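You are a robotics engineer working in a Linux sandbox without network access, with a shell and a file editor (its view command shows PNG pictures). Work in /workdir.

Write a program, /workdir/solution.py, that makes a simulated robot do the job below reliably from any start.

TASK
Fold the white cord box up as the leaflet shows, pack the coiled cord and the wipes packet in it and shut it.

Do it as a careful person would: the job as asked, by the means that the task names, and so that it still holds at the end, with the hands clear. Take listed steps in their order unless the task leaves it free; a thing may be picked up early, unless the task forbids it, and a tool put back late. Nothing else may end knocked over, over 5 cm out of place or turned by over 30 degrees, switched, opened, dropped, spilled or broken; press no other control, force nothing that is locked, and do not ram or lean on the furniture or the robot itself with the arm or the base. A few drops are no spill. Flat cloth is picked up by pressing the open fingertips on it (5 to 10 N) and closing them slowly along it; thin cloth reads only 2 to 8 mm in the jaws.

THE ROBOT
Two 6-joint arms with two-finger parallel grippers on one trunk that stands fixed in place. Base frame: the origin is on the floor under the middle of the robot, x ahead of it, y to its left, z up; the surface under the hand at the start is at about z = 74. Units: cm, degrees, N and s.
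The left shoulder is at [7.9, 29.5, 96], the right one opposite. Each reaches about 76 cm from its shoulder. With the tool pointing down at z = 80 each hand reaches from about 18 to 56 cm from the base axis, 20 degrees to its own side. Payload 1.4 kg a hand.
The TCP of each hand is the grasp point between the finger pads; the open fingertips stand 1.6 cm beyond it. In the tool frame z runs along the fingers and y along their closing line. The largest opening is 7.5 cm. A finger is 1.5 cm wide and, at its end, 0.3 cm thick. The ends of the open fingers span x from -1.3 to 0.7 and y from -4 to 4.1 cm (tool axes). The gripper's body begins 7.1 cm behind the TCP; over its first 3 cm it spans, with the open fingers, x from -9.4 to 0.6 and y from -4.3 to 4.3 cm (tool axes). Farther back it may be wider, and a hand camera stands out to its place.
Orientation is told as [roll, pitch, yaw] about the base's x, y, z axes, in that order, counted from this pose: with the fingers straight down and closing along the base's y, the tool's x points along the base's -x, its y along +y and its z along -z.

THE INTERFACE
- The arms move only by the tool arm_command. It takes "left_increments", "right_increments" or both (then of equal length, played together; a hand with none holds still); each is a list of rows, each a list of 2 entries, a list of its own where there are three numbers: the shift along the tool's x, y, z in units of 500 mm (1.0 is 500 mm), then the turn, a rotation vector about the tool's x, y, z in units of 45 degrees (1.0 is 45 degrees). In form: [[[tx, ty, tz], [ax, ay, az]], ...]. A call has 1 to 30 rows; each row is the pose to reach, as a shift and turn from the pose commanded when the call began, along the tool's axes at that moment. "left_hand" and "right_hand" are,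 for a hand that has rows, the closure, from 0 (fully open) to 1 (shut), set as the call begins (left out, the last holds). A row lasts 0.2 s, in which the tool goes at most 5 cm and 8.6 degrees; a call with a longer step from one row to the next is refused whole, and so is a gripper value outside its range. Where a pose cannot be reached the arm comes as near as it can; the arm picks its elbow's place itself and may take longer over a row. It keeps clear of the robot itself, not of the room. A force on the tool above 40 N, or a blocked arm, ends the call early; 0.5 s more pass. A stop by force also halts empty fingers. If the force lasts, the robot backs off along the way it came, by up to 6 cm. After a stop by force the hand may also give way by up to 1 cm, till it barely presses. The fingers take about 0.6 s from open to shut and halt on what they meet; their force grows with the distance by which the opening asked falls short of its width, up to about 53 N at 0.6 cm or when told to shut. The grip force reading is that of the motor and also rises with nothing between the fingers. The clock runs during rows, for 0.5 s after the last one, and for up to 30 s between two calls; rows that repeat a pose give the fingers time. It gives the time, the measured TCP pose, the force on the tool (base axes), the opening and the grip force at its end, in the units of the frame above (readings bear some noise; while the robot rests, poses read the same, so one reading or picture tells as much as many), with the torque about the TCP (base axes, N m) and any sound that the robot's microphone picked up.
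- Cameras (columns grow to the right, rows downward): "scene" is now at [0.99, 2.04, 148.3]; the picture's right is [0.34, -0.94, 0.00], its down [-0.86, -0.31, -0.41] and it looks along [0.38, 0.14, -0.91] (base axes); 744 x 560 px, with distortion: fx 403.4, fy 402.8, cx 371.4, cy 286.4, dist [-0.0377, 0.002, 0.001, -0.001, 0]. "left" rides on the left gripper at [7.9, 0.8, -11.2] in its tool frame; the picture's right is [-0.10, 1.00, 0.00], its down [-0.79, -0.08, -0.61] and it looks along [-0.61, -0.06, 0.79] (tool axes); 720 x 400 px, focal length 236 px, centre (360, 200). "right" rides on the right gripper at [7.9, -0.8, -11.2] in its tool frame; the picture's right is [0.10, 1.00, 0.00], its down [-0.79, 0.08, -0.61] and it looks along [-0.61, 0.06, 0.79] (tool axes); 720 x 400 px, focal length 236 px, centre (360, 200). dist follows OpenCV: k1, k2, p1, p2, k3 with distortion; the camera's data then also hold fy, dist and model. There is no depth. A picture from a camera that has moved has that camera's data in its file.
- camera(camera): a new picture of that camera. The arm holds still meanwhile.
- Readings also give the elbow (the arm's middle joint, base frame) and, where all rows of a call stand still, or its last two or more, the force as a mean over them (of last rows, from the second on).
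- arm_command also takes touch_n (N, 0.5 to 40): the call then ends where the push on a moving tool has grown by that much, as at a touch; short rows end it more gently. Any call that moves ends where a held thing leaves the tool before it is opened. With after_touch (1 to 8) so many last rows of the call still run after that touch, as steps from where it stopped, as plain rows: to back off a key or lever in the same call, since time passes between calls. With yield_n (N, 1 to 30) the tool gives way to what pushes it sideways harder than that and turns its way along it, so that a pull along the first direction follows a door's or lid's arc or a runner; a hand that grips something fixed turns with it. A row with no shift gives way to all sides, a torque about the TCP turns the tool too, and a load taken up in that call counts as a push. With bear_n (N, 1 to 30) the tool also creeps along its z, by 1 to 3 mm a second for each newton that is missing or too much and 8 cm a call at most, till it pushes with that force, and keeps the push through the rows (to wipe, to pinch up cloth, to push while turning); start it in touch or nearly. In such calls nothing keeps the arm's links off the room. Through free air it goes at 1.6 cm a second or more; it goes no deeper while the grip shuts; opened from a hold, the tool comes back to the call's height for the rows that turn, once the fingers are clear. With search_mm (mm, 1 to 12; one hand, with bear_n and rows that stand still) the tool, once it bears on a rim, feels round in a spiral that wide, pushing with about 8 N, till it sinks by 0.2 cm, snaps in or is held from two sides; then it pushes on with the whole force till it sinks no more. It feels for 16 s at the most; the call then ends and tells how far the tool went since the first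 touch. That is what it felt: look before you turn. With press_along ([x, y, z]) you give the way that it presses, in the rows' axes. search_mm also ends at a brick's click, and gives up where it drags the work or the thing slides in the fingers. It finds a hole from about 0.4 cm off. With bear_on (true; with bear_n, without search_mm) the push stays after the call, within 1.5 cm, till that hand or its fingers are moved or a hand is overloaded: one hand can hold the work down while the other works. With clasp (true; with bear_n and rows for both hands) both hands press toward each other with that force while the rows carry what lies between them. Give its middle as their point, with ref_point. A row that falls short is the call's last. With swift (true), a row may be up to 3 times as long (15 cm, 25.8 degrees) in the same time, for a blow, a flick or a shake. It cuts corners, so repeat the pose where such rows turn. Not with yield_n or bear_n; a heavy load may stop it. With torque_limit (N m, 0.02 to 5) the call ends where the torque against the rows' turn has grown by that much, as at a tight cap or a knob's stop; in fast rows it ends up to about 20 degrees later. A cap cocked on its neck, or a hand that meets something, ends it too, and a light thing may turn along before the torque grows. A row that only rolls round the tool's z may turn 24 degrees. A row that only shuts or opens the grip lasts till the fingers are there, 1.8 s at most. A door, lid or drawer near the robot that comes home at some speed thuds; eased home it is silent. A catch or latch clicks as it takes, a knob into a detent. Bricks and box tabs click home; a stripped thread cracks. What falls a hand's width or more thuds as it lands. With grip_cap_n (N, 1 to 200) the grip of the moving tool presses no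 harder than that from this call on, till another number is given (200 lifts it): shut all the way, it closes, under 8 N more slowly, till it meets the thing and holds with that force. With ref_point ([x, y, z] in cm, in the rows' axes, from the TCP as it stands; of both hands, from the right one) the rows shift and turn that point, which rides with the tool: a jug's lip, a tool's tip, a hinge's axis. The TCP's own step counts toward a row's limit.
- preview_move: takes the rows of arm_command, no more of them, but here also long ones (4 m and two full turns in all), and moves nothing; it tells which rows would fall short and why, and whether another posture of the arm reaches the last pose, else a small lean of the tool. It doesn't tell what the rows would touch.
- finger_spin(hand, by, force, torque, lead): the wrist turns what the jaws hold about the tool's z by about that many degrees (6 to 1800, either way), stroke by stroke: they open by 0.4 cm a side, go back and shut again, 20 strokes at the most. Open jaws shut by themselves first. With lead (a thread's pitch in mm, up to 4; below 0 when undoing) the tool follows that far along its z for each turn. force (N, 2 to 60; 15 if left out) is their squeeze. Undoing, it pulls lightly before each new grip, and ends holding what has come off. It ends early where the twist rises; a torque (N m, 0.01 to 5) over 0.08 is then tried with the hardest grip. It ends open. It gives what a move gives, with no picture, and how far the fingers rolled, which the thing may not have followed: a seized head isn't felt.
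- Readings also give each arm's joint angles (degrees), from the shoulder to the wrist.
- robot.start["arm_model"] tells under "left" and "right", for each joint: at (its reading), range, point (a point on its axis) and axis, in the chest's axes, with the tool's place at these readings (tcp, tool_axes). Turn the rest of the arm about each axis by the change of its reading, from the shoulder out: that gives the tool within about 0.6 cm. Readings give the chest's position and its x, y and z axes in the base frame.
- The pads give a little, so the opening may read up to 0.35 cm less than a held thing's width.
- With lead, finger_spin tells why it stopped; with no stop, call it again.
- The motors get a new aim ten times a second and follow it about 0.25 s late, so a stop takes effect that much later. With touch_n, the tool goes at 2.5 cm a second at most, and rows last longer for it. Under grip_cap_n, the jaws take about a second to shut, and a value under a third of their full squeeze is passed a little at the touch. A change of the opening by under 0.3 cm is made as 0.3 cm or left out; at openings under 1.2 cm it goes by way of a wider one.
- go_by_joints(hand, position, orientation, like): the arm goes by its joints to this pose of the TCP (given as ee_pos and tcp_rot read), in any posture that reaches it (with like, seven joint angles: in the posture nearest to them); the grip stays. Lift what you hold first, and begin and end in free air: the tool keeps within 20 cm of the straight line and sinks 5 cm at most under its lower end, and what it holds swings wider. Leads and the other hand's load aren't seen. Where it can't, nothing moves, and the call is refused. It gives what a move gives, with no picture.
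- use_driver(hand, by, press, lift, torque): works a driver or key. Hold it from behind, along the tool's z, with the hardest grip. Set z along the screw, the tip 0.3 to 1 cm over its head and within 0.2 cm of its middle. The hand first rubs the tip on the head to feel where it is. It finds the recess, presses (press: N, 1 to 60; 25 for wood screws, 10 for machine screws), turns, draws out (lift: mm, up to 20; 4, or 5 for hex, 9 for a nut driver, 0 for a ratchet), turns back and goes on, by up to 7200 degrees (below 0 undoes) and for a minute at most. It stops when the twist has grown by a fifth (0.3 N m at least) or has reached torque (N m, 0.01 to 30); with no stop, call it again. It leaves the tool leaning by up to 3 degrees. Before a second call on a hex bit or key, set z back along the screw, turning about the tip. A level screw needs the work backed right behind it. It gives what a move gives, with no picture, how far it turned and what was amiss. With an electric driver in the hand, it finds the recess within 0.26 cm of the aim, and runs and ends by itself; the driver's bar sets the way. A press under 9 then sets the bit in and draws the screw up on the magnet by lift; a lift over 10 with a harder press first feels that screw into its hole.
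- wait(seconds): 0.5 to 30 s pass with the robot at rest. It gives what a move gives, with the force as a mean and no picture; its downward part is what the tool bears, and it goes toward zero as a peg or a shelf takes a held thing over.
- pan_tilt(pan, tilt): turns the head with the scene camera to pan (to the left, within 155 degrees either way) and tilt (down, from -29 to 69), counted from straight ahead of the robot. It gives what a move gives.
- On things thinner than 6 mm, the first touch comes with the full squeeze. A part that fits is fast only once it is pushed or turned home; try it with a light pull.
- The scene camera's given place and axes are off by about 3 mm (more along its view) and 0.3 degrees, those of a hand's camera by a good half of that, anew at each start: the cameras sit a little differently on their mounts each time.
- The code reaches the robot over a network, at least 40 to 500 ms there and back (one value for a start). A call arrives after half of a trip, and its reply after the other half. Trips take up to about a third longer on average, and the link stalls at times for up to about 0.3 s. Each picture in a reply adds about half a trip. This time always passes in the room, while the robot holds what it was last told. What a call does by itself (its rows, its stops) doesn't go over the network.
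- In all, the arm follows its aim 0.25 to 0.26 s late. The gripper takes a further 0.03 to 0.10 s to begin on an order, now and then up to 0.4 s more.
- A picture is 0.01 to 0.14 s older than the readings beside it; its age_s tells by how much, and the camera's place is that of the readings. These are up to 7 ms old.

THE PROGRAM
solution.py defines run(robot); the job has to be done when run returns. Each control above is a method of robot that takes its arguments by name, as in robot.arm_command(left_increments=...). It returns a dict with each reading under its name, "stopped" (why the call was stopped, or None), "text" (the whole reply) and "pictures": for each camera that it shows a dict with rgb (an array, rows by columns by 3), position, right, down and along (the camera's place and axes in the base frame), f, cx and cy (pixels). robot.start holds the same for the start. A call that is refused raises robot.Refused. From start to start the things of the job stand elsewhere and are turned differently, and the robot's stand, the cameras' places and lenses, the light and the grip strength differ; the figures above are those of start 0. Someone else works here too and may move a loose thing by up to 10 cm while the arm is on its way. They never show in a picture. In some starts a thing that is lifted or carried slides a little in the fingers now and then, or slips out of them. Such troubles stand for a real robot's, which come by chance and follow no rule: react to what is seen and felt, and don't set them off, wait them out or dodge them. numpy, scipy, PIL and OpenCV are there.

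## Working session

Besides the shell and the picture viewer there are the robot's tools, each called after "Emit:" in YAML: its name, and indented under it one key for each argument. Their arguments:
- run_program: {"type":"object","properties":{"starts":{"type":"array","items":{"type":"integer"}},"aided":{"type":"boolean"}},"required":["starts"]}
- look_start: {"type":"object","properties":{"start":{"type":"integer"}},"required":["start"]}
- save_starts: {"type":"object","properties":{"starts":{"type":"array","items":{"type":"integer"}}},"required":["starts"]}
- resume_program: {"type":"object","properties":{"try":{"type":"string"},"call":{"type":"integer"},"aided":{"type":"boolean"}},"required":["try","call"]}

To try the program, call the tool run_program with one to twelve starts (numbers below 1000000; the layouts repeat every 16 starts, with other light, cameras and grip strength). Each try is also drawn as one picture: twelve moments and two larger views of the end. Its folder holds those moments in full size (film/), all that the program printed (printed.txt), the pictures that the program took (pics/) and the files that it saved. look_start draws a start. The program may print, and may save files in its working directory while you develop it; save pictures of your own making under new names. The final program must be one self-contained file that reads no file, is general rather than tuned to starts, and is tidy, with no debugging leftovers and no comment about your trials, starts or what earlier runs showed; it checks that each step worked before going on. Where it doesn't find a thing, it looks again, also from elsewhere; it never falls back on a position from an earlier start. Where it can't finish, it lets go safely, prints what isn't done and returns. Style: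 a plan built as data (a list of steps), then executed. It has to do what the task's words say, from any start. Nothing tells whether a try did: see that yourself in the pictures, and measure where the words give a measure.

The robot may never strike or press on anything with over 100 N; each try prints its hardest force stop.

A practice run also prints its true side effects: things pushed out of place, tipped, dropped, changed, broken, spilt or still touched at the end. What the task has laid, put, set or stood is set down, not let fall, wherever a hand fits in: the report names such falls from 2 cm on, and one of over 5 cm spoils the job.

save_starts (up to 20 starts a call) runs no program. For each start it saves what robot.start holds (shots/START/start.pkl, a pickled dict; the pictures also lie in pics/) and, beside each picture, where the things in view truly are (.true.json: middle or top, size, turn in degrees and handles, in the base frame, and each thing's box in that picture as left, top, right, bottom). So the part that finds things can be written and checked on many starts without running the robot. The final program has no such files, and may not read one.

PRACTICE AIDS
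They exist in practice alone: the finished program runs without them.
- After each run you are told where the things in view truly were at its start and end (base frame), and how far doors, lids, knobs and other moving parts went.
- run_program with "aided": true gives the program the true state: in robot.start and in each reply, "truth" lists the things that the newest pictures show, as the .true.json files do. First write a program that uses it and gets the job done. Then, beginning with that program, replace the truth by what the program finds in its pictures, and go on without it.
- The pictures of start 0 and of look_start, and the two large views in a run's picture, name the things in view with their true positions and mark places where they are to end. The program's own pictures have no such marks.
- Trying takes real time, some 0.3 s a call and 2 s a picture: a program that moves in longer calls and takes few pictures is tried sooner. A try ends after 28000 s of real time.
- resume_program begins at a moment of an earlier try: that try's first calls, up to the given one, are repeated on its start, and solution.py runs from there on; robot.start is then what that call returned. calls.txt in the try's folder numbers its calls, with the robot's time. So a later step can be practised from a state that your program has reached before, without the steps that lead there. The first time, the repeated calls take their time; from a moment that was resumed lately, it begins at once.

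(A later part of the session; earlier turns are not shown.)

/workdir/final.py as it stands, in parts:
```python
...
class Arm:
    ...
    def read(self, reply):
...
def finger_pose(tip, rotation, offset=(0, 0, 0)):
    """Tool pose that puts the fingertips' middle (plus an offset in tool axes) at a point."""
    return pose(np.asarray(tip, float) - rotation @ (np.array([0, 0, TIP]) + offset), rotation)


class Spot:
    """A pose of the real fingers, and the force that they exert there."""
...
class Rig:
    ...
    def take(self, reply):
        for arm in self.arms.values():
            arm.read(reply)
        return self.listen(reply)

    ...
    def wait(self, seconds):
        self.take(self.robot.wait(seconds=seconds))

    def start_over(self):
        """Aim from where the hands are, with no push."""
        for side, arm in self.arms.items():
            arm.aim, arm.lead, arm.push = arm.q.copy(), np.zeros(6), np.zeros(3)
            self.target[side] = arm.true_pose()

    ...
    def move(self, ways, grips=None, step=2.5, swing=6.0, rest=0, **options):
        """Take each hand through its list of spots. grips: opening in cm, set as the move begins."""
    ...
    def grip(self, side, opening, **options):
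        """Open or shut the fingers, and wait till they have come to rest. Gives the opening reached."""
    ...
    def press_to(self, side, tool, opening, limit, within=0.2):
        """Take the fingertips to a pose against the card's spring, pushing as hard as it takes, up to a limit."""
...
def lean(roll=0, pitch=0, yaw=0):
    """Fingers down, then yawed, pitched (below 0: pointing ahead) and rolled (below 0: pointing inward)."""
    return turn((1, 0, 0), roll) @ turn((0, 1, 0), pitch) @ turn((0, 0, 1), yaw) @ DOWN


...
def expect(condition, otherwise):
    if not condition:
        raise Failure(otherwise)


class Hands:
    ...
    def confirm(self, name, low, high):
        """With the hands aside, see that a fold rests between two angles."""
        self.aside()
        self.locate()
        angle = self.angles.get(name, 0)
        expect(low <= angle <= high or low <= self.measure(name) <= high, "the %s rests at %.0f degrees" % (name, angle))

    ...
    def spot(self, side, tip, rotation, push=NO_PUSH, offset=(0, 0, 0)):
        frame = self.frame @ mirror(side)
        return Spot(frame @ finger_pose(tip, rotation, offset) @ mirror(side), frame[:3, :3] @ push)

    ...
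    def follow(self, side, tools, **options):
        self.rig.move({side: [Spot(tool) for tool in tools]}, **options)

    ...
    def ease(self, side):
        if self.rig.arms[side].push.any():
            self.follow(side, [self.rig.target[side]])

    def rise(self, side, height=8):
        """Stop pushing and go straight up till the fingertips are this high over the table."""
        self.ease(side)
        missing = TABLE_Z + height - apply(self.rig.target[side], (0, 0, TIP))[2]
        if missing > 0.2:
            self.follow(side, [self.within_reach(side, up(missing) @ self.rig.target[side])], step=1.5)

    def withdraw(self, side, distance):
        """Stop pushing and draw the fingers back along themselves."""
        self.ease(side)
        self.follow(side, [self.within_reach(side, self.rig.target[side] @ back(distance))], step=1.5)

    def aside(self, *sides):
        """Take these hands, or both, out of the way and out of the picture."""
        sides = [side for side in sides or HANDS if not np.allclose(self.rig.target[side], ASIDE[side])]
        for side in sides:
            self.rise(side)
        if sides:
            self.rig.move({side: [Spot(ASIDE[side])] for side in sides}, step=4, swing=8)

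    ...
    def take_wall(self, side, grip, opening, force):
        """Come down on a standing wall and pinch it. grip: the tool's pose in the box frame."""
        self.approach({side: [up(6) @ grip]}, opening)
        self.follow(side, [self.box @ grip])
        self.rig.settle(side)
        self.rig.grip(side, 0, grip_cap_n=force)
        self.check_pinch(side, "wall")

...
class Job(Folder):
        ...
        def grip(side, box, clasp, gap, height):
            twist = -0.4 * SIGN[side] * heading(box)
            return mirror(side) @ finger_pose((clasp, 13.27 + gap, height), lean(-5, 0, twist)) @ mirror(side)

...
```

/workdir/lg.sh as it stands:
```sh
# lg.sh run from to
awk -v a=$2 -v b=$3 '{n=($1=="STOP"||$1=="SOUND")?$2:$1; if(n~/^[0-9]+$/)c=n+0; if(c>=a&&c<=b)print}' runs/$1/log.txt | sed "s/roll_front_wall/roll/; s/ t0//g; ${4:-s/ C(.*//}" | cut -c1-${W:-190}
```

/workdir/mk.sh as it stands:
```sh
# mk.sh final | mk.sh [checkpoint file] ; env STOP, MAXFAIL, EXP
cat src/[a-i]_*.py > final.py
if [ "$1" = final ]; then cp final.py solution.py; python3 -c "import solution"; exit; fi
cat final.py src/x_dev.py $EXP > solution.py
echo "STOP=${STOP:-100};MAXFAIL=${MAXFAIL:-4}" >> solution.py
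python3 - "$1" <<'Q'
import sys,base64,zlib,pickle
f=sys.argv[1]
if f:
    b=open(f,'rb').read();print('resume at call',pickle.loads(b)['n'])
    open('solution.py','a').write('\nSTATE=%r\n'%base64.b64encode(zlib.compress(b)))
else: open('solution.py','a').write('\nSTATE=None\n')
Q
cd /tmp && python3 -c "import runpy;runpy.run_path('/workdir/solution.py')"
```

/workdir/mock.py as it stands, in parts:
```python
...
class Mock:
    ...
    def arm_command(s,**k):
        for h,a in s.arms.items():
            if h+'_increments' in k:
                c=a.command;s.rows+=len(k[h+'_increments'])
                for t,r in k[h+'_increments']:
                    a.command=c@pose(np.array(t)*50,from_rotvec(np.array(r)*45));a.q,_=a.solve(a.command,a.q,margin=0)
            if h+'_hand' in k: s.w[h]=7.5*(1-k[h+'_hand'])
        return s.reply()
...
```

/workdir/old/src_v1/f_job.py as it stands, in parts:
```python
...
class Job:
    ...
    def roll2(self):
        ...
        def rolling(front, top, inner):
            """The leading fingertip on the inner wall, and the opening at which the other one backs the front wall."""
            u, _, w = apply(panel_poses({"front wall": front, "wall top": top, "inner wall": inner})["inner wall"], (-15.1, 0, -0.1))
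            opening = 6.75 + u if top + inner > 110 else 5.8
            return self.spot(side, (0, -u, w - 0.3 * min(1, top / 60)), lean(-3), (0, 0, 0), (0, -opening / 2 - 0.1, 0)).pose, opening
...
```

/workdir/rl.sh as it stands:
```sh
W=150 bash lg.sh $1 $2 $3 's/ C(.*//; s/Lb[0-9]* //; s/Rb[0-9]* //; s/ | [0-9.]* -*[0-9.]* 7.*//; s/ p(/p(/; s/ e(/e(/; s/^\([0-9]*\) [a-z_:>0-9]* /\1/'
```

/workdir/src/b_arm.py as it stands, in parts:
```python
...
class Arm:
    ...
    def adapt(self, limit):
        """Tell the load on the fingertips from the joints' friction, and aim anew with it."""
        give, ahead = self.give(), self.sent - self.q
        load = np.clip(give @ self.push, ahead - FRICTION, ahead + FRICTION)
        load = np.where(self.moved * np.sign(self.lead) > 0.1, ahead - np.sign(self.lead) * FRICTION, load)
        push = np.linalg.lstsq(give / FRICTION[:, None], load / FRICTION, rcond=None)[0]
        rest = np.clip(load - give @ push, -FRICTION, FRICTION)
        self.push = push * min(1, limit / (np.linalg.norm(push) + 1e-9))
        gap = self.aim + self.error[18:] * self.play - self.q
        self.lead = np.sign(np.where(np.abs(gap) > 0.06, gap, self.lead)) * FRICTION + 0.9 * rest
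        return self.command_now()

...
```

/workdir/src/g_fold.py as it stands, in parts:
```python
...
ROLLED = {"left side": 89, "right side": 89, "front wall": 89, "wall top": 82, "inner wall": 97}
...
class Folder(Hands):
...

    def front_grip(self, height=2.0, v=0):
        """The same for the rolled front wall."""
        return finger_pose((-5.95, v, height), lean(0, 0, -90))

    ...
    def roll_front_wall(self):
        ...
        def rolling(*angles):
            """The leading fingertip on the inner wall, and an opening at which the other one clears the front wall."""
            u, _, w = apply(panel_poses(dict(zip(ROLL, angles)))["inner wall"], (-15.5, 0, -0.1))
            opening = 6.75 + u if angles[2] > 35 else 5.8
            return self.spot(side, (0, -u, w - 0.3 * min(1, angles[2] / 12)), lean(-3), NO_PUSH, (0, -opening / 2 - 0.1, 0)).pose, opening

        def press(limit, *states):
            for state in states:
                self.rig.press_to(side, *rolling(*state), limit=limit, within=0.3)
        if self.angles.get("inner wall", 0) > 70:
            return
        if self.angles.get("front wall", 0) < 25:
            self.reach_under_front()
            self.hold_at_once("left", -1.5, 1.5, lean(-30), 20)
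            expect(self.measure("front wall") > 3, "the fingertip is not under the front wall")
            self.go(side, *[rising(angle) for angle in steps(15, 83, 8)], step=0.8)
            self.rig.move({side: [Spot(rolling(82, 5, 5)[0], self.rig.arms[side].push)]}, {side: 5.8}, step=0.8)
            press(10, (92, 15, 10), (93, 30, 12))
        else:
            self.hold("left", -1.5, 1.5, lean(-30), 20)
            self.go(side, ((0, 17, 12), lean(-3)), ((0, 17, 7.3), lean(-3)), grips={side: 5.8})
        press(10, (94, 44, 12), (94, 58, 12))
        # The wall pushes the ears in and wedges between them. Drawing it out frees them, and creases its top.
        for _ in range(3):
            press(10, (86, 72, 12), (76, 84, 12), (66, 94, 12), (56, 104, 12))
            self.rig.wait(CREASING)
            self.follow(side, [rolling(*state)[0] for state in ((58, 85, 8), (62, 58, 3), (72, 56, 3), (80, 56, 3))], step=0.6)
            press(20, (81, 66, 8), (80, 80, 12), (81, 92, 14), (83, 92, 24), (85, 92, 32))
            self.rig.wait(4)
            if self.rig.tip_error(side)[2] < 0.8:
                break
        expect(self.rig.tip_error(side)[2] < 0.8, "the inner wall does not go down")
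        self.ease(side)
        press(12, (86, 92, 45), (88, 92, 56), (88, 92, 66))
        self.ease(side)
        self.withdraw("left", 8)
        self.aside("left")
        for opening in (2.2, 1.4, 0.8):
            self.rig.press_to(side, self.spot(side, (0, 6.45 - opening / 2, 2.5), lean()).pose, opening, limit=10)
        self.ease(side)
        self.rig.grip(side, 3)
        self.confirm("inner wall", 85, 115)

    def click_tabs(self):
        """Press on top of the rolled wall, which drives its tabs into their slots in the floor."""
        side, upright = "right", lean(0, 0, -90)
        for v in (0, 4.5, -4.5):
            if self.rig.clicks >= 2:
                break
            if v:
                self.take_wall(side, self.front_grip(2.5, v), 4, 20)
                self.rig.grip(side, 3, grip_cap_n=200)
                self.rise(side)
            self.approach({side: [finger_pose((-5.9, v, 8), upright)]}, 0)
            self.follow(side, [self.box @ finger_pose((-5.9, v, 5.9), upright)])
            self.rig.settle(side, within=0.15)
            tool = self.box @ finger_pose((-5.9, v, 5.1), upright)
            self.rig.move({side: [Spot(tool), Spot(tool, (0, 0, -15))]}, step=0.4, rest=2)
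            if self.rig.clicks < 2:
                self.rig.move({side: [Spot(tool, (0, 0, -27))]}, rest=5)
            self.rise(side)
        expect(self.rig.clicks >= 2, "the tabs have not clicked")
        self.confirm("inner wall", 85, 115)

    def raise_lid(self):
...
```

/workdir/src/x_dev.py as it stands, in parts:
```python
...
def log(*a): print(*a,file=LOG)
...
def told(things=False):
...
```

```bash
cd /workdir && echo S0; bash rl.sh 064_start0 338 370 | cut -c1-92 | grep -v "^... l(" | sed 's/Ls.*Rf[0-9]* //'; echo S6; bash rl.sh 064_start6 360 385 | cut -c1-92| grep -v "^... l("| sed 's/Ls.*Rf[0-9]* //'; echo S9;  bash rl.sh 064_start9 350 376 | cut -c1-92| grep -v "^... l("| sed 's/Ls.*Rf[0-9]* //'
```

```text
S0
339 r(0.0 5.6 2.4)e(0.0 0.0 -0.4)p(0 0 0) w5.81 | F88 T97 I33
340 r(0.1 4.6 2.6)e(0.1 -0.4 0.5)p(0 0 0) w3.84 | F88 T97 I31
341 r(0.0 4.6 2.3)e(0.0 -0.3 0.2)p(0 -0 -3) w3.84 | F88 T97 I34
342 r(-0.1 4.8 2.0)e(-0.1 -0.2 -0.0)p(0 0 -4) w3.84 | F88 T97 I37
 STOP 343 stopped in row 2 (right hand): the held thing left the tool; the commanded pose is
343 r(0.1 4.9 1.4)e(0.1 -0.3 -0.0)p(0 0 -4) w3.37 | F88 T98 I47
345 r(0.1 5.3 0.8)e(0.1 -0.2 -0.3)p(0 0 -4) w2.75 | F89 T98 I57
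346 r(0.0 5.3 1.0)e(0.0 -0.2 -0.1)p(-0 1 -2) w2.79 | F89 T97 I57
347 r(0.0 5.2 1.0)e(0.0 -0.2 -0.1)p(0 0 0) w2.79 | F89 T97 I57
352 r(0.1 5.3 2.4)e(0.1 -0.1 -0.1)p(0 0 0) w2.18 | F89 T89 I73
353 r(0.1 5.6 2.5)e(0.1 -0.2 -0.0)p(0 0 0) w1.56 | F89 T76 I94 B5
354 r(0.1 5.8 2.5)e(0.1 0.0 -0.0)p(0 0 0) w1.56 | F89 T76 I94 B5
355 r(0.1 6.5 2.3)e(0.1 0.4 -0.2)p(0 0 0) w0.88 | F90 T76 I104
356 r(0.1 5.7 2.6)e(0.1 -0.4 0.1)p(-0 -0 1) w0.88 | F90 T76 I104
357 r(-0.2 6.3 2.4)e(-0.2 0.3 -0.1)p(-0 -0 1) w0.88 | F90 T76 I104
358 r(0.2 5.8 2.7)e(0.2 -0.3 0.2)p(-0 -0 1) w0.88 | F90 T76 I104
359 r(-0.3 6.3 2.3)e(-0.3 0.3 -0.2)p(-0 -0 0) w0.88 | F90 T76 I104
360 r(-0.5 6.6 2.2)e(-0.5 0.5 -0.3)p(0 0 0) w0.88 | F90 T76 I104
361 r(-0.5 6.6 2.2)e(-0.5 0.5 -0.3)p(0 0 0) w2.96 | F90 T78 I101
362 r(0.3 5.9 7.7)e(0.3 -0.2 -0.3)p(0 0 0) w2.96 | F90 T78 I101
363 r(-1.1 35.2 24.3)e(0.4 -0.2 -0.0)p(0 0 0) w2.96 | F90 T78 I101
364 LOC 31.6 -0.3 y89.6 F89 T82 I97 || F90 T78
==== end 11 True F90 T78
==== step 12 click the tabs home call 364 t 1028
365 r(-0.4 5.9 7.9)e(-0.4 0.0 -0.1)p(0 0 0) w0.00 | F90 T78 I101
366 LOC 31.6 -0.3 y89.5 Lb91 Rb88 F90
367 r(-0.5 5.9 6.0)e(-0.5 0.0 0.1)p(0 0 0) w0.00 | F90 T78 I101
368 r(0.1 5.9 5.7)e(0.1 -0.0 -0.2)p(0 0 0) w0.00 | F90 T78 I101
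369 r(-0.0 5.9 6.0)e(-0.0 -0.0 0.1)p(0 0 0) w0.00 | F90 T78 I101
 SOUND 370 heard: click, click
370 r(-0.2 6.1 4.9)e(-0.2 0.2 -0.2)p(0 0 -15) w0.00 | F89 T84 I95
S6
360 r(0.2 4.7 2.1)e(0.2 -0.2 -0.0)p(-0 1 -0) w3.84 | F88 T95 I39
361 r(0.2 4.9 1.8)e(0.2 -0.3 0.4)p(-0 1 -0) w3.34 | F88 T97 I45
362 r(0.1 5.0 1.8)e(0.1 -0.2 0.3)p(-0 1 -1) w3.34 | F88 T97 I45
363 r(0.1 5.1 1.5)e(0.1 -0.1 0.1)p(-0 1 -2) w3.34 | F88 T97 I49
364 r(0.2 5.1 1.4)e(0.2 -0.4 0.3)p(-0 1 -2) w2.77 | F88 T97 I53
365 r(0.1 5.2 1.1)e(0.1 -0.2 -0.0)p(-0 1 -3) w2.75 | F89 T98 I57
366 r(0.2 5.1 1.1)e(0.2 -0.4 -0.0)p(0 0 0) w2.75 | F89 T97 I57
371 r(0.3 5.0 2.7)e(0.3 -0.4 0.2)p(0 0 0) w2.22 | F89 T95 I64
372 r(-0.1 5.6 2.3)e(-0.1 0.3 -0.2)p(-0 0 -1) w2.22 | F89 T95 I64 B2
373 r(0.0 5.2 2.4)e(0.0 -0.2 -0.1)p(-0 0 -0) w2.22 | F89 T95 I64
374 r(-0.1 5.6 2.2)e(-0.1 0.2 -0.3)p(-0 0 0) w2.22 | F89 T95 I64 B2 D2
375 r(-0.2 5.4 2.4)e(-0.2 0.0 -0.1)p(0 0 1) w2.22 | F89 T95 I64 B2 D2
376 r(-0.0 5.6 2.5)e(-0.0 -0.1 -0.0)p(0 0 1) w1.67 | F89 T80 I88 B6
377 r(0.1 6.3 2.4)e(0.1 0.2 -0.1)p(0 0 1) w0.87 | F90 T76 I105
378 r(-0.1 6.1 2.2)e(-0.1 0.1 -0.3)p(-0 0 1) w0.87 | F90 T75 I105
379 r(0.1 6.1 2.6)e(0.1 0.0 0.1)p(-0 0 2) w0.87 | F90 T75 I105
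380 r(0.1 6.1 2.6)e(0.1 0.0 0.1)p(0 0 0) w0.87 | F90 T75 I105
381 r(0.1 6.1 2.6)e(0.1 0.0 0.1)p(0 0 0) w2.98 | F90 T78 I101
382 r(0.3 6.0 7.7)e(0.3 -0.1 -0.3)p(0 0 0) w2.98 | F90 T78 I101
383 r(-6.8 35.1 24.1)e(0.4 -0.1 -0.2)p(0 0 0) w2.98 | Lf90 Rf90 F90 T78 I101
384 LOC 38.0 -0.7 y88.7 F91 T66 I12 || Lf90 Lb91 F90 T78 I101
## Could not roll the front wall over the ears: the inner wall rests at 12 degrees.
==== end 11 False Lf90 F90 T78 I101
##   at call 385 Lf90 F90 T78 I101
==== step 11 roll the front wall over the ears call 385 t 1127
S9
350 r(0.2 5.2 1.2)e(0.2 -0.0 -0.3)p(0 1 -4) w3.34 | F88 T97 I53
351 r(0.1 4.9 1.4)e(0.1 -0.3 -0.1)p(-0 1 -2) w3.33 | F88 T97 I51
 STOP 352 stopped in row 1 (right hand): the held thing left the tool; the commanded pose is
352 r(0.2 5.0 1.3)e(0.2 -0.4 0.2)p(-0 1 -2) w2.76 | F88 T97 I56
354 r(-0.2 5.2 0.9)e(-0.2 -0.2 -0.2)p(-0 1 -3) w2.76 | F89 T97 I60
355 r(-0.0 5.4 0.9)e(-0.0 -0.1 -0.2)p(-0 2 -1) w2.76 | F89 T97 I60
356 r(0.0 5.3 0.9)e(0.0 -0.2 -0.2)p(0 0 0) w2.76 | F89 T97 I59
 STOP 361 stopped in row 3 (right hand): the held thing left the tool; the commanded pose is
361 r(-0.0 5.4 2.2)e(-0.0 0.0 -0.3)p(0 0 0) w2.24 | F88 T78 I81
363 r(0.1 5.4 2.6)e(0.1 0.1 0.1)p(0 0 1) w2.22 | F88 T78 I80
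364 r(0.1 5.7 2.7)e(0.1 -0.0 0.2)p(0 0 1) w1.51 | F89 T78 I91 B2
365 r(-0.0 6.2 2.5)e(-0.0 0.1 -0.0)p(0 0 1) w0.94 | F90 T76 I104
366 r(-0.0 6.2 2.4)e(-0.0 0.2 -0.1)p(0 0 0) w0.94 | F90 T76 I104
367 r(-0.1 6.2 2.4)e(-0.1 0.1 -0.1)p(0 0 0) w3.03 | F90 T79 I100
368 r(0.3 6.0 7.9)e(0.3 -0.0 -0.1)p(0 0 0) w3.03 | F90 T79 I100
369 r(-1.5 34.9 24.2)e(0.5 0.2 -0.1)p(0 0 0) w3.03 | F90 T79
370 LOC 32.5 -0.8 y89.4 F89 T82 I97 || 
==== end 11 True 
==== step 12 click the tabs home call 370 t 1088
371 r(-0.2 6.2 7.9)e(-0.2 0.3 -0.1)p(0 0 0) w0.00 | F90 T79 I100
372 LOC 32.5 -0.8 y89.4 Lb88 Rb88 F90
373 r(-0.3 6.1 5.9)e(-0.3 0.2 0.0)p(0 0 0) w0.00 | F90 T79 I100
374 r(0.1 5.9 5.6)e(0.1 -0.0 -0.3)p(0 0 0) w0.00 | F90 T79 I100
375 r(-0.0 5.9 5.8)e(-0.0 0.0 -0.1)p(0 0 0) w0.00 | F90 T79 I100
 SOUND 376 heard: click, click
376 r(-0.1 6.0 4.9)e(-0.1 0.1 -0.2)p(0 0 -15) w0.00 | F90 T81 I98
```

```bash
cd /workdir && cat > /tmp/exp1.py <<'E'

def adopt(job):
    r=job.rig;r.take.__func__ if 0 else None
    for a in r.arms.values():
        a.read(r.robot.start);a.read(r.robot.start);a.command=a.reading
    r.start_over()
def exp(job,first):
    r=job.rig;adopt(job);a=r.arms['right']
    def g(o,cap=200,n=5):
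        rep=r.take(r.robot.arm_command(right_increments=[[[0,0,0],[0,0,0]]]*n,right_hand=1-o/7.5,grip_cap_n=cap))
        log('G',o,cap,'w',a.width,'f',rep['right_grasp_force'],told()[-60:])
    for k,o in enumerate((0.95,0.9,0.85,0.8,0.6)):
        g(1.25);g(1.6);g(2.0);g(0,2,10);g(0,4,10);g(1.6);g(o)
    g(2.0);g(0,2,10)
E
EXP=/tmp/exp1.py bash mk.sh runs/064_start10/ck_11.pkl
```

```text
resume at call 296
```

Emit:
resume_program:
  try: "064_start10"
  call: 372
  aided: true

```text
start 10: the program ran to its end; ended at 753 s after 37 calls; force stops 0; side effects: cord box front is still touched; cord box inner is still touched; picture: runs/065_start10/film.png
truly, at the start (base frame, cm): white cord box middle [36.4, -3.4, 74.1], turned -107.0 degrees; coiled cord middle [42.6, 20.0, 74.8], turned -80.0 degrees; white cord box inside top [36.6, -3.4, 74.3], turned -107.0 degrees; wipes packet middle [38.6, -26.6, 74.8], turned -45.0 degrees; white cord box left front ear middle [31.0, 9.4, 74.1], turned to -0.0 degrees (shut 90.0, open 0.0); white cord box right side middle [33.3, -13.7, 74.1], turned to -0.0 degrees (shut 90.0, open 0.0); white cord box left side middle [39.5, 6.9, 74.1], turned to -0.0 degrees (shut 90.0, open 0.0); white cord box right back ear middle [41.6, -16.1, 74.1], turned to 0.0 degrees (shut 90.0, open 0.0); white cord box front wall middle [28.1, -0.9, 74.1], turned to -0.0 degrees (shut 90.0, open 0.0); white cord box wall top middle [25.6, -0.2, 74.1], turned to -0.0 degrees (shut 90.0, open 0.0); white cord box inner wall middle [23.0, 0.6, 74.1], turned to 0.0 degrees (shut 90.0, open 0.0); white cord box right front ear middle [24.9, -11.2, 74.1], turned to -0.0 degrees (shut 90.0, open 0.0); white cord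 box left back ear middle [47.7, 4.5, 74.1], turned to 0.0 degrees (shut 90.0, open 0.0); white cord box right lid wing middle [50.0, -17.5, 74.1], turned to 0.0 degrees (shut 90.0, open 0.0); white cord box back wall middle [44.7, -5.8, 74.1], turned to -0.0 degrees (shut 90.0, open 0.0); white cord box lid middle [52.4, -8.1, 74.1], turned to -0.0 degrees (shut 90.0, open 0.0)
truly, at the end (base frame, cm): white cord box middle [33.0, -0.3, 74.2], turned -1.0 degrees; coiled cord middle [47.7, 39.4, 74.8], turned -105.0 degrees; white cord box inside top [33.0, -0.1, 74.3], turned -1.0 degrees; wipes packet middle [53.2, -27.4, 74.8], turned 0.0 degrees; white cord box wall top middle [32.9, -6.2, 78.9], turned to 77.3 degrees (shut 90.0, open 0.0); white cord box inner wall middle [32.9, -5.8, 76.7], turned to 101.7 degrees (shut 90.0, open 0.0); white cord box front wall middle [32.9, -6.6, 76.5], turned to 89.6 degrees (shut 90.0, open 0.0); white cord box right front ear middle [38.4, -6.4, 76.6], turned to 89.6 degrees (shut 90.0, open 0.0); white cord box left front ear middle [27.3, -6.1, 76.6], turned to 89.6 degrees (shut 90.0, open 0.0); white cord box right side middle [41.5, -0.5, 76.5], turned to 88.6 degrees (shut 90.0, open 0.0); white cord box left side middle [24.6, -0.1, 76.5], turned to 88.6 degrees (shut 90.0, open 0.0); white cord box right back ear middle [39.0, 5.6, 76.6], turned to 87.4 degrees (shut 90.0, open 0.0); white cord box left back ear middle [27.3, 5.8, 76.6], turned to 90.6 degrees (shut 90.0, open 0.0); white cord box back wall middle [33.2, 8.4, 74.2], turned to -0.2 degrees (shut 90.0, open 0.0); white cord box lid middle [33.4, 16.5, 74.2], turned to -0.0 degrees (shut 90.0, open 0.0); white cord box right lid wing middle [43.1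, 16.5, 74.2], turned to 1.0 degrees (shut 90.0, open 0.0)
truly, parts that move: white cord box left front ear turns from 90 (shut) to 0 (open) degrees: -0 at the start, -12.8 to 163.5 on the way, 89.6 at the end; white cord box right side turns from 90 (shut) to 0 (open) degrees: -0 at the start, -0 to 138.2 on the way, 88.6 at the end; white cord box left side turns from 90 (shut) to 0 (open) degrees: -0 at the start, -0.2 to 140.6 on the way, 88.6 at the end; white cord box right back ear turns from 90 (shut) to 0 (open) degrees: 0 at the start, -7.6 to 159.1 on the way, 87.4 at the end; white cord box front wall turns from 90 (shut) to 0 (open) degrees: -0 at the start, -0 to 92.5 on the way, 89.6 at the end; white cord box wall top turns from 90 (shut) to 0 (open) degrees: -0 at the start, -0 to 97.6 on the way, 77.3 at the end; white cord box inner wall turns from 90 (shut) to 0 (open) degrees: 0 at the start, 0 to 110.1 on the way, 101.7 at the end; white cord box right front ear turns from 90 (shut) to 0 (open) degrees: -0 at the start, -7.6 to 156.8 on the way, 89.6 at the end
calls 333 Ls89 Rs89 Lf90 Rf90 Lb91 Rb87 F90 T77 I102 | 33.0 -0.3 74.2 y88.6 t0 C(47.7 39.4 74.8 y-105 t0) W(53.2 -27.4 74.8 y0 t0) None
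```

```bash
cd /workdir && grep -E "^G|SOUND|STOP|##" runs/065_start10/log.txt | sed 's/Ls.*Rb[0-9]* //; s/ |.*//' | cut -c1-100
```

```text
G 1.25 200 w 1.3 f 2.2 8 Lf90 Rf90 Lb91 Rb87 F89 T72 I102
G 1.6 200 w 1.58 f 0.1 8 Lf90 Rf90 Lb91 Rb87 F89 T72 I101
G 2.0 200 w 2.02 f 1.3 88 Lf89 Rf89 Lb91 Rb87 F88 T70 I88
G 0 2 w 2.02 f 1.7 88 Lf89 Rf89 Lb91 Rb87 F88 T70 I88
G 0 4 w 1.52 f 3.0 88 Lf90 Rf90 Lb91 Rb87 F89 T74 I93
G 1.6 200 w 1.52 f 2.9 88 Lf90 Rf90 Lb91 Rb87 F89 T74 I93
   STOP 303 stopped in row 5 (right hand): the held thing left the tool; the commanded pose is now t
G 0.95 200 w 1.01 f 1.1 8 Lf90 Rf90 Lb91 Rb87 F90 T70 I108
G 1.25 200 w 1.19 f 8.0 8 Lf90 Rf90 Lb91 Rb87 F89 T72 I101
G 1.6 200 w 1.58 f 0.1 8 Lf90 Rf90 Lb91 Rb87 F89 T72 I101
G 2.0 200 w 1.98 f 0.0 8 Lf90 Rf90 Lb91 Rb87 F89 T72 I101
G 0 2 w 1.19 f 5.8 8 Lf90 Rf90 Lb91 Rb87 F89 T72 I101
G 0 4 w 1.19 f 5.4 8 Lf90 Rf90 Lb91 Rb87 F89 T72 I101
G 1.6 200 w 1.58 f 0.0 8 Lf90 Rf90 Lb91 Rb87 F89 T72 I101
   STOP 310 stopped in row 3 (right hand): the held thing left the tool; the commanded pose is now t
G 0.9 200 w 0.9 f 14.5 8 Lf90 Rf90 Lb91 Rb87 F90 T70 I110
G 1.25 200 w 1.21 f 0.0 8 Lf90 Rf90 Lb91 Rb87 F90 T75 I104
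G 1.6 200 w 1.61 f 0.0 8 Lf90 Rf90 Lb91 Rb87 F90 T76 I103
G 2.0 200 w 2.0 f 0.1 8 Lf90 Rf90 Lb91 Rb87 F90 T76 I103
G 0 2 w 0.95 f 6.7 9 Lf90 Rf90 Lb91 Rb87 F90 T76 I104
G 0 4 w 0.95 f 6.5 9 Lf90 Rf90 Lb91 Rb87 F90 T76 I104
G 1.6 200 w 1.65 f 0.0 8 Lf90 Rf90 Lb91 Rb87 F90 T76 I102
G 0.85 200 w 0.88 f 33.0 9 Lf90 Rf90 Lb91 Rb87 F90 T77 I104
G 1.25 200 w 1.28 f 0.1 9 Lf90 Rf90 Lb91 Rb87 F90 T76 I102
G 1.6 200 w 1.58 f 0.1 9 Lf90 Rf90 Lb91 Rb87 F90 T76 I102
G 2.0 200 w 1.98 f 0.1 9 Lf90 Rf90 Lb91 Rb87 F90 T76 I102
G 0 2 w 0.88 f 29.6 9 Lf90 Rf90 Lb91 Rb87 F90 T77 I103
G 0 4 w 0.88 f 29.0 9 Lf90 Rf90 Lb91 Rb87 F90 T77 I103
G 1.6 200 w 1.58 f 0.1 9 Lf90 Rf90 Lb91 Rb87 F90 T77 I102
G 0.8 200 w 0.92 f 9.2 9 Lf90 Rf90 Lb91 Rb87 F90 T77 I103
G 1.25 200 w 1.23 f 0.1 9 Lf90 Rf90 Lb91 Rb87 F90 T77 I102
G 1.6 200 w 1.63 f 0.0 9 Lf90 Rf90 Lb91 Rb87 F90 T77 I102
G 2.0 200 w 2.02 f 0.1 9 Lf90 Rf90 Lb91 Rb87 F90 T77 I102
G 0 2 w 0.9 f 23.5 9 Lf90 Rf90 Lb91 Rb87 F90 T77 I103
G 0 4 w 0.9 f 24.1 9 Lf90 Rf90 Lb91 Rb87 F90 T77 I103
G 1.6 200 w 1.61 f 0.0 9 Lf90 Rf90 Lb91 Rb87 F90 T77 I102
G 0.6 200 w 0.88 f 37.0 9 Lf90 Rf90 Lb91 Rb87 F90 T77 I103
G 2.0 200 w 1.98 f 0.2 9 Lf90 Rf90 Lb91 Rb87 F90 T77 I102
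G 0 2 w 0.99 f 2.1 9 Lf90 Rf90 Lb91 Rb87 F90 T77 I102
## calls 333 F90 T77 I102
```

```bash
cd /workdir && python3 - <<'E'
s=open('src/g_fold.py').read()
def sub(a,b):
    global s
    assert s.count(a)==1,a
    s=s.replace(a,b)
sub('(-15.5, 0, -0.1)','(-15.1, 0, -0.1)')
sub('angles[2] > 35 else','angles[2] > 20 else')
sub('''        if self.angles.get("inner wall", 0) > 70:
            return
''','''        if self.angles.get("front wall", 0) > 83:
            return self.angles.update(ROLLED)
''')
sub('''            press(20, (81, 66, 8), (80, 80, 12), (81, 92, 14), (83, 92, 24), (85, 92, 32))
            self.rig.wait(4)
''','''            press(18, (83, 66, 8), (83, 80, 12), (84, 92, 14), (86, 92, 26), (87, 92, 40), (88, 92, 54), (88, 92, 66))
            self.rig.wait(2)
''')
sub('''        self.ease(side)
        press(12, (86, 92, 45), (88, 92, 56), (88, 92, 66))
        self.ease(side)
        self.withdraw("left", 8)
        self.aside("left")
        for opening in (2.2, 1.4, 0.8):
            self.rig.press_to(side, self.spot(side, (0, 6.45 - opening / 2, 2.5), lean()).pose, opening, limit=10)
        self.ease(side)
        self.rig.grip(side, 3)
        self.confirm("inner wall", 85, 115)
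''','''        self.ease(side)
        self.withdraw("left", 8)
        self.aside("left")
        for opening in (2.1, 1.4):
            self.rig.press_to(side, self.spot(side, (0, 6.45 - opening / 2, 1.7), lean()).pose, opening, limit=6, within=0.3)
        self.seat_tabs(side, self.box @ self.front_grip(1.7))
        self.confirm("front wall", 83, 97)
        self.angles.update(ROLLED)

    def seat_tabs(self, side, tool):
        """Pinch the rolled wall and let up by degrees, till the tabs catch in the mouths of their slots."""
        for _ in range(10):
            self.follow(side, [tool])
            self.rig.grip(side, 0.85, grip_cap_n=200)
            self.rig.move({side: [Spot(tool, (0, 0, -10))]}, rest=2)
            self.rig.grip(side, 1.25)
            self.follow(side, [tool], grips={side: 2}, rest=3)
            if self.rig.grip(side, 0, grip_cap_n=2) < 1.1:
                break
        self.rig.grip(side, 6.5, grip_cap_n=200)
''')
sub('''        expect(self.rig.clicks >= 2, "the tabs have not clicked")
        self.confirm("inner wall", 85, 115)
''','''        expect(self.rig.clicks >= 2, "the tabs have not clicked")
        self.aside()
''')
sub('''            if v:
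                self.take_wall(side, self.front_grip(2.5, v), 4, 20)
                self.rig.grip(side, 3, grip_cap_n=200)
                self.rise(side)
''','')
sub('''    def front_grip(self, height=2.0, v=0):
        """The same for the rolled front wall."""
        return finger_pose((-5.95, v, height), lean(0, 0, -90))''','''    def front_grip(self, height=2.0):
        """The same for the rolled front wall."""
        return finger_pose((-5.95, 0, height), lean(0, 0, -90))''')
open('src/g_fold.py','w').write(s)
s=open('src/b_arm.py').read()
sub('''        self.push = push * min(1, limit / (np.linalg.norm(push) + 1e-9))
''','''        self.push = np.minimum(push * min(1, limit / (np.linalg.norm(push) + 1e-9)), (limit, limit, 2))
''')
open('src/b_arm.py','w').write(s)
E
cat > sl.sh <<'E'
W=150 bash lg.sh $1 $2 $3 's/ C(.*//; s/[LR][bsf][0-9]* //g; s/F[0-9]* //; s/T[0-9]* //; s/I[0-9]* //; s/ p(/p(/; s/ e(/e(/; s/^\([0-9]*\) [a-z_:>0-9]* /\1/; s/ 74.1 / /'
E
for s in 0 6 9; do grep "==== step 19" runs/064_start$s/log.txt | cut -c1-60; done; bash sl.sh 064_start0 548 592 | cut -c1-105
```

```text
==== step 19 shut the lid call 536 t 1569
==== step 19 shut the lid call 592 t 1688
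==== step 19 shut the lid call 640 t 1792
==== step 19 shut the lid call 565 t 1702
==== step 19 shut the lid call 631 t 1869
==== step 19 shut the lid call 539 t 1649
==== step 19 shut the lid call 594 t 1796
548 l(-0.3 20.5 12.3)e(-0.3 0.2 0.0)p(0 0 0) w5.47 | B40 Lw90 Rw88 P54 | 32.3 3.9 y89.6
549 l(0.2 16.7 14.8)e(0.2 0.1 0.0)p(0 0 0) w5.47 | B52 D2 Lw90 Rw88 P62 | 32.3 3.9 y89.6
550 l(0.1 16.6 14.8)e(0.1 0.1 0.0)p(-0 -0 -0) w5.47 | B52 D2 Lw90 Rw88 P62 | 32.3 3.9 y89.6
551 l(-0.2 13.9 15.8)e(-0.2 0.1 -0.1)p(-0 -0 -0) w5.47 | B49 Lw90 Rw88 P55 | 32.3 4.0 y89.6
552 l(-0.3 11.6 16.2)e(-0.3 0.2 0.1)p(-0 -0 -0) w5.47 | B56 D2 Lw90 Rw88 P63 | 32.3 4.0 y89.6
553 l(-0.3 11.5 16.1)e(-0.3 0.0 0.0)p(0 -1 -0) w5.47 | B56 D2 Lw90 Rw88 P69 | 32.3 4.0 y89.6
554 l(-0.2 11.5 16.0)e(-0.2 0.1 -0.0)p(1 -1 1) w5.47 | B55 D3 Lw90 Rw88 P72 | 32.3 3.9 y89.6
555 l(0.1 11.4 16.3)e(0.1 -0.0 0.2)p(1 -1 1) w5.47 | B56 D3 Lw90 Rw88 P68 | 32.3 3.9 y89.6
556 l(0.1 11.3 16.1)e(0.1 -0.1 0.0)p(1 -1 0) w5.47 | B56 D2 Lw90 Rw88 P71 | 32.3 3.9 y89.6
557 l(0.2 9.9 16.0)e(0.2 0.2 0.5)p(1 -1 0) w5.47 | B58 D6 Lw90 Rw88 P93 | 32.3 3.9 y89.6
558 l(0.2 9.8 15.7)e(0.2 -0.0 0.2)p(1 -3 -3) w5.47 | B57 D6 Lw90 Rw88 P106 | 32.4 3.9 y89.6
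559 l(0.2 9.8 15.4)e(0.2 -0.0 -0.1)p(1 -3 -4) w5.47 | B57 D6 Lw90 Rw88 P115 | 32.4 3.9 y89.6
560 l(0.3 5.5 15.2)e(0.3 -0.7 -0.2)p(1 -3 -4) w3.37 | B69 D7 Lw90 Rw88 P124 | 32.4 3.9 y89.6
561 l(0.4 6.0 15.5)e(0.4 -0.2 0.2)p(1 -1 -2) w3.37 | B67 D7 Lw90 Rw88 P117 | 32.4 3.9 y89.6
562 l(0.4 6.1 15.3)e(0.4 -0.0 -0.1)p(0 -0 -0) w3.37 | B67 D7 Lw90 Rw88 P120 | 32.4 3.9 y89.6
563 l(0.3 6.1 15.5)e(0.3 -0.0 0.1)p(-0 -0 -0) w3.37 | B66 D6 Lw90 Rw88 P117 | 32.4 3.9 y89.6
564 l(-0.4 6.4 15.2)e(-0.4 0.2 -0.1)p(-1 -1 -1) w3.37 | B42 Lw90 Rw88 P69 | 32.4 3.9 y89.6
565 l(-0.4 2.9 14.0)e(-0.4 -0.1 -0.5)p(-1 -1 -1) w3.37 | B42 Lw90 Rw88 P68 | 32.4 3.9 y89.6
566 l(0.1 2.9 14.7)e(0.1 -0.0 0.2)p(0 0 1) w3.37 | B42 Lw90 Rw88 P68 | 32.4 3.9 y89.6
567 l(0.0 3.0 14.3)e(0.0 0.0 -0.1)p(0 -0 1) w3.37 | B42 Lw90 Rw88 P68 | 32.4 3.9 y89.6
568 l(0.0 0.9 13.2)e(0.0 -0.1 -0.1)p(0 -0 1) w3.67 | B42 Lw90 Rw88 P68 | 32.4 3.9 y89.6
569 l(0.0 -0.6 11.7)e(0.0 -0.1 -0.1)p(0 -0 1) w3.67 | B42 Lw90 Rw88 P68 | 32.4 3.9 y89.6
570 l(-0.0 -1.5 9.9)e(-0.0 0.1 -0.1)p(0 -0 1) w3.98 | B42 Lw90 Rw88 P68 | 32.4 3.9 y89.6
571 l(0.2 -1.7 8.8)e(0.2 0.1 -0.1)p(0 -0 1) w3.98 | B42 Lw90 Rw88 P68 | 32.4 3.9 y89.6
572 l(-0.1 -1.9 9.0)e(-0.1 -0.1 0.1)p(-0 -0 1) w3.98 | B42 Lw90 Rw88 P68 | 32.4 4.0 y89.6
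573 l(-0.2 -1.7 7.7)e(-0.2 0.2 -0.0)p(-0 -0 1) w4.39 | B42 Lw90 Rw88 P68 | 32.4 4.0 y89.6
574 l(0.2 -1.9 7.7)e(0.2 -0.1 -0.0)p(0 -0 1) w4.39 | B42 Lw90 Rw88 P68 | 32.4 4.0 y89.6
575 l(-0.3 -1.4 6.9)e(-0.3 0.3 -0.0)p(0 -0 1) w4.79 | B42 Lw90 Rw88 P68 | 32.4 4.0 y89.6
576 l(0.3 -2.1 7.1)e(0.3 -0.4 0.3)p(0 -1 2) w4.79 | B42 Lw90 Rw88 P68 | 32.4 4.0 y89.6
577 l(-0.0 -1.6 6.7)e(-0.0 0.2 -0.2)p(-0 -0 0) w4.79 | B42 Lw90 Rw88 P68 | 32.4 4.0 y89.6
578 l(0.1 -1.8 7.2)e(0.1 -0.1 0.3)p(0 -0 2) w4.79 | B42 Lw90 Rw88 P68 | 32.4 4.0 y89.6
579 l(-0.4 -1.4 6.4)e(-0.4 0.4 -0.5)p(-0 -0 -0) w4.79 | B42 Lw90 Rw88 P68 | 32.4 4.0 y89.6
580 l(-0.2 -1.5 5.6)e(-0.2 0.2 -0.5)p(-0 -0 -0) w5.58 | B42 Lw90 Rw88 P68 | 32.4 4.0 y89.6
581 l(-0.2 -1.6 5.8)e(-0.2 0.0 -0.2)p(-0 -0 1) w5.58 | B42 Lw90 Rw88 P68 | 32.4 4.0 y89.6
582 l(0.1 -1.6 6.1)e(0.1 0.0 0.1)p(0 -0 2) w5.58 | B42 Lw90 Rw88 P68 | 32.4 4.0 y89.6
583 l(-0.4 -2.3 4.6)e(-0.4 1.4 -1.4)p(0 0 -4) w5.58 | B42 Lw90 Rw88 P68 | 32.4 4.0 y89.6
584 r(-3.5 5.8 5.1)e(-0.0 -0.2 -0.0)p(0 0 0) w0.00 | B42 Lw90 Rw88 P68 | 32.4 4.0 y89.6
585 r(-3.0 12.6 9.4)e(0.5 -0.1 0.1)p(0 0 0) w0.00 | B41 Lw90 Rw88 P68 | 32.4 3.8 y90.0
586 l(-0.5 -2.6 4.1)e(-0.5 1.4 -1.6)p(0 0 -4) w5.58 | B41 Lw90 Rw88 P68 | 32.4 3.7 y90.4
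587 l(-0.3 -3.5 5.0)e(-0.3 0.5 -0.7)p(0 0 0) w5.58 | B41 Lw90 Rw88 P68 | 32.4 3.5 y90.4
588 l(0.2 -4.0 11.7)e(0.2 -0.0 -0.3)p(0 0 0) w5.58 | B41 Lw90 Rw88 P68 | 32.4 3.5 y90.4
589 l(-2.3 31.6 24.2)e(0.2 -0.3 -0.1)p(0 0 0) w5.58 r(-2.1 38.3 24.2) e(0.0 0.2 -0.1) p(0 0 0) w0.00 | B4
591 LOC 32.5 2.6 y90.3 B39 D2 Lw89 Rw87 P63 || B41 Lw90 Rw88 P68 | 32.4 3.5 y90.9
## Could not shut the lid: the lid stands open.
592 l(-2.3 32.2 24.3)e(-0.0 -0.1 -0.1)p(0 0 0) w5.58 r(-2.5 37.7 24.5) e(0.1 0.1 0.2) p(0 0 0) w0.00 | B4
==== end 19 False B41 Lw90 Rw88 P68 | 32.4 3.5 y90.9
##   at call 592 B41 Lw90 Rw88 P68 | 32.4 3.5 y90.9
==== step 19 shut the lid call 592 t 1688
```

```bash
cd /workdir && echo S9a; bash sl.sh 064_start9 550 594 | cut -c1-78 | sed 's/Lw.*Rw[0-9]* //' | awk 'NR%2==1 || NR>30'; echo S9b;  bash sl.sh 064_start9 606 656 | cut -c1-78 | sed 's/Lw.*Rw[0-9]* //' | awk 'NR%2==1 || NR>38'
```

```text
S9a
550 l(-0.0 16.8 14.4)e(-0.0 0.2 -0.3)p(0 0 0) w5.47 | B57 D2 P54 | 3
552 l(-0.0 13.6 16.3)e(-0.0 -0.2 0.3)p(0 -1 0) w5.47 | B66 D3 P57 | 
554 l(-0.0 11.3 16.0)e(-0.0 -0.2 -0.1)p(-0 -0 -2) w5.49 | B70 D6 P78
556 l(-0.1 9.6 15.4)e(-0.1 -0.2 -0.0)p(-0 -0 -3) w5.49 | B74 D8 P96 
558 l(0.0 2.8 14.4)e(0.0 -0.2 -0.1)p(-0 -0 -3) w3.42 | B90 D13 P109 
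560 l(0.1 1.0 13.3)e(0.1 0.0 0.1)p(-0 0 -3) w3.45 | B90 D26 P110 | 3
562 l(-0.0 -0.6 11.7)e(-0.0 -0.0 -0.1)p(0 1 -4) w3.76 | B87 D45 P106
564 l(0.1 -1.6 9.9)e(0.1 0.0 -0.2)p(0 1 -2) w3.93 | B82 D64 P100 | 3
566 l(0.1 -2.2 8.9)e(0.1 -0.4 0.0)p(0 2 -1) w3.94 | B84 D69 P94 | 32
568 l(0.1 -1.9 8.1)e(0.1 0.0 0.4)p(0 3 -2) w4.36 | B84 D71 P105 | 32
570 l(0.0 -1.9 7.5)e(0.0 0.0 -0.2)p(-0 3 -3) w4.36 | B85 D75 P110 | 
572 l(0.0 -1.9 7.1)e(0.0 -0.1 0.2)p(0 3 -2) w4.78 | B85 D76 P104 | 3
574 l(0.1 -1.9 6.6)e(0.1 -0.2 -0.2)p(-0 3 -3) w4.78 | B86 D80 P106 |
576 l(0.0 -1.7 6.8)e(0.0 0.1 -0.0)p(-0 4 -1) w4.77 | B86 D79 P114 | 
578 l(-0.1 -1.3 6.3)e(-0.1 0.4 0.3)p(-0 3 -2) w5.62 | B86 D79 P111 |
580 l(-0.1 -1.5 5.9)e(-0.1 0.2 -0.1)p(-0 2 -2) w5.62 | B86 D82 P110 
581 l(-0.1 -1.5 6.0)e(-0.1 0.1 -0.1)p(0 2 -2) w5.62 | B86 D82 P110 |
582 l(-0.1 -1.9 6.2)e(-0.1 1.8 0.2)p(0 0 -4) w5.71 | B86 D83 P105 | 
583 r(-3.5 5.6 5.3)e(-0.1 -0.3 0.2)p(0 0 0) w0.00 | B87 D83 P104 | 3
584 r(-2.8 12.5 9.4)e(0.7 -0.1 0.1)p(0 0 0) w0.00 | B87 D83 P104 | 3
585 l(-0.2 -2.1 6.7)e(-0.2 1.9 1.0)p(0 0 -4) w5.64 | B87 D83 P93 | 3
586 l(-0.2 -2.2 6.8)e(-0.2 1.8 1.1)p(0 0 0) w5.62 | B88 D82 P94 | 32
587 l(0.6 -3.7 11.9)e(0.6 0.3 -0.1)p(0 0 0) w5.56 | B86 D82 P93 | 32
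588 l(-2.3 32.3 24.2)e(0.0 0.0 -0.2)p(0 0 0) w5.56 r(-1.8 37.7 24.4) e(-0.0 0.
593 LOC 32.4 2.0 y89.6 B78 D91 P86 || T82 B86 D82 Lw89 P93 | 32.2 3.
## Could not shut the lid: the lid stands open.
594 l(-2.6 32.9 24.3)e(0.1 -0.0 -0.1)p(0 0 0) w5.56 r(-2.1 37.0 24.5) e(0.0 -0
==== end 19 False B86 D82 Lw89 P93 | 32.2 3.0 y89.1
##   at call 594 B86 D82 Lw89 P93 | 32.2 3.0 y89.1
==== step 19 shut the lid call 594 t 1796
S9b
606 l(-0.2 16.5 14.7)e(-0.2 -0.1 -0.1)p(0 0 0) w5.56 | B86 D82 P93 |
608 l(0.1 13.8 15.6)e(0.1 -0.0 -0.3)p(0 -0 -1) w5.56 | B86 D82 P93 |
610 l(-0.2 13.7 15.4)e(-0.2 -0.1 -0.5)p(0 -1 -1) w5.56 | B86 D81 P93
612 l(0.1 11.4 16.2)e(0.1 -0.1 0.1)p(0 1 2) w5.56 | B86 D81 P93 | 32
614 l(0.3 9.7 15.7)e(0.3 -0.1 0.2)p(0 0 -1) w5.56 | B86 D81 P93 | 32
616 l(0.2 9.9 15.5)e(0.2 0.1 0.0)p(0 1 1) w5.56 | B86 D81 P93 | 32.2
618 l(0.2 5.9 15.2)e(0.2 -0.2 -0.2)p(0 -0 -0) w3.37 | B86 D81 P93 | 
620 l(-0.3 6.2 14.9)e(-0.3 0.0 -0.4)p(-0 -1 -2) w3.37 | B86 D81 P93 
622 l(-0.4 6.1 15.1)e(-0.4 -0.1 -0.3)p(-0 -1 -2) w3.37 | B86 D81 P93
624 l(0.2 3.1 14.6)e(0.2 0.1 0.2)p(0 0 1) w3.37 | B86 D81 P93 | 32.2
626 l(-0.0 3.0 14.1)e(-0.0 0.1 -0.3)p(-0 -1 -1) w3.37 | B86 D81 P93 
628 l(-0.1 0.8 13.1)e(-0.1 -0.2 -0.2)p(-0 -0 -0) w3.67 | B86 D80 P93
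630 l(0.1 0.8 13.4)e(0.1 -0.1 0.1)p(0 -0 -0) w3.67 | B86 D80 P93 | 3
632 l(0.2 -0.4 11.9)e(0.2 0.1 0.1)p(0 0 1) w3.67 | B86 D80 P93 | 32.
634 l(-0.1 -1.8 9.8)e(-0.1 -0.2 -0.2)p(0 -0 -1) w3.96 | B86 D80 P93 
636 l(-0.1 -1.6 9.9)e(-0.1 0.0 -0.1)p(-0 -0 0) w3.96 | B86 D80 P93 |
638 l(-0.1 -2.0 8.0)e(-0.1 -0.1 0.3)p(-0 -0 0) w4.38 | B86 D80 P93 |
640 l(0.0 -2.1 7.5)e(0.0 -0.2 -0.3)p(-0 0 -1) w4.38 | B86 D80 P93 | 
642 l(-0.1 -2.0 7.6)e(-0.1 -0.2 -0.1)p(-0 1 -1) w4.38 | B86 D78 P93 
644 l(-0.1 -1.9 7.0)e(-0.1 -0.2 0.1)p(-0 0 -0) w4.78 | B86 D78 P93 |
645 l(-0.1 -1.8 7.0)e(-0.1 -0.1 0.1)p(-0 1 -1) w4.80 | B86 D78 P93 |
646 l(-0.0 -1.6 6.3)e(-0.0 0.1 0.2)p(-0 1 -1) w5.62 | B86 D81 P93 | 
647 l(-0.1 -1.7 6.1)e(-0.1 -0.0 0.1)p(0 1 -3) w5.62 | B86 D82 P94 | 
648 l(-0.1 -1.9 6.3)e(-0.1 1.7 0.3)p(0 0 -4) w5.62 | B86 D84 P92 | 3
649 r(-3.6 5.8 5.1)e(-0.0 -0.2 0.0)p(0 0 0) w0.00 | B86 D84 P92 | 32
650 r(-2.9 12.6 9.4)e(0.7 -0.1 0.1)p(0 0 0) w0.00 | B86 D84 P92 | 32
651 l(-0.1 -2.3 5.5)e(-0.1 1.7 -0.2)p(0 0 -4) w5.62 | B90 D94 P86 | 
652 l(0.0 -3.0 5.7)e(0.0 1.0 -0.0)p(0 0 0) w5.62 | B88 D95 P85 | 32.
653 l(0.6 -3.8 11.9)e(0.6 0.2 -0.1)p(0 0 0) w5.60 | B88 D95 P85 | 32
654 l(-2.3 32.7 24.3)e(0.2 -0.2 -0.0)p(0 0 0) w5.60 r(-2.0 37.0 24.3) e(0.0 -0
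656 LOC 32.2 2.1 y89.4 B79 D103 P86 || F89 T82 B88 D95
==== end 19 True B88 D95
## The box is folded, packed and shut.
## calls 656 B88 D95
```

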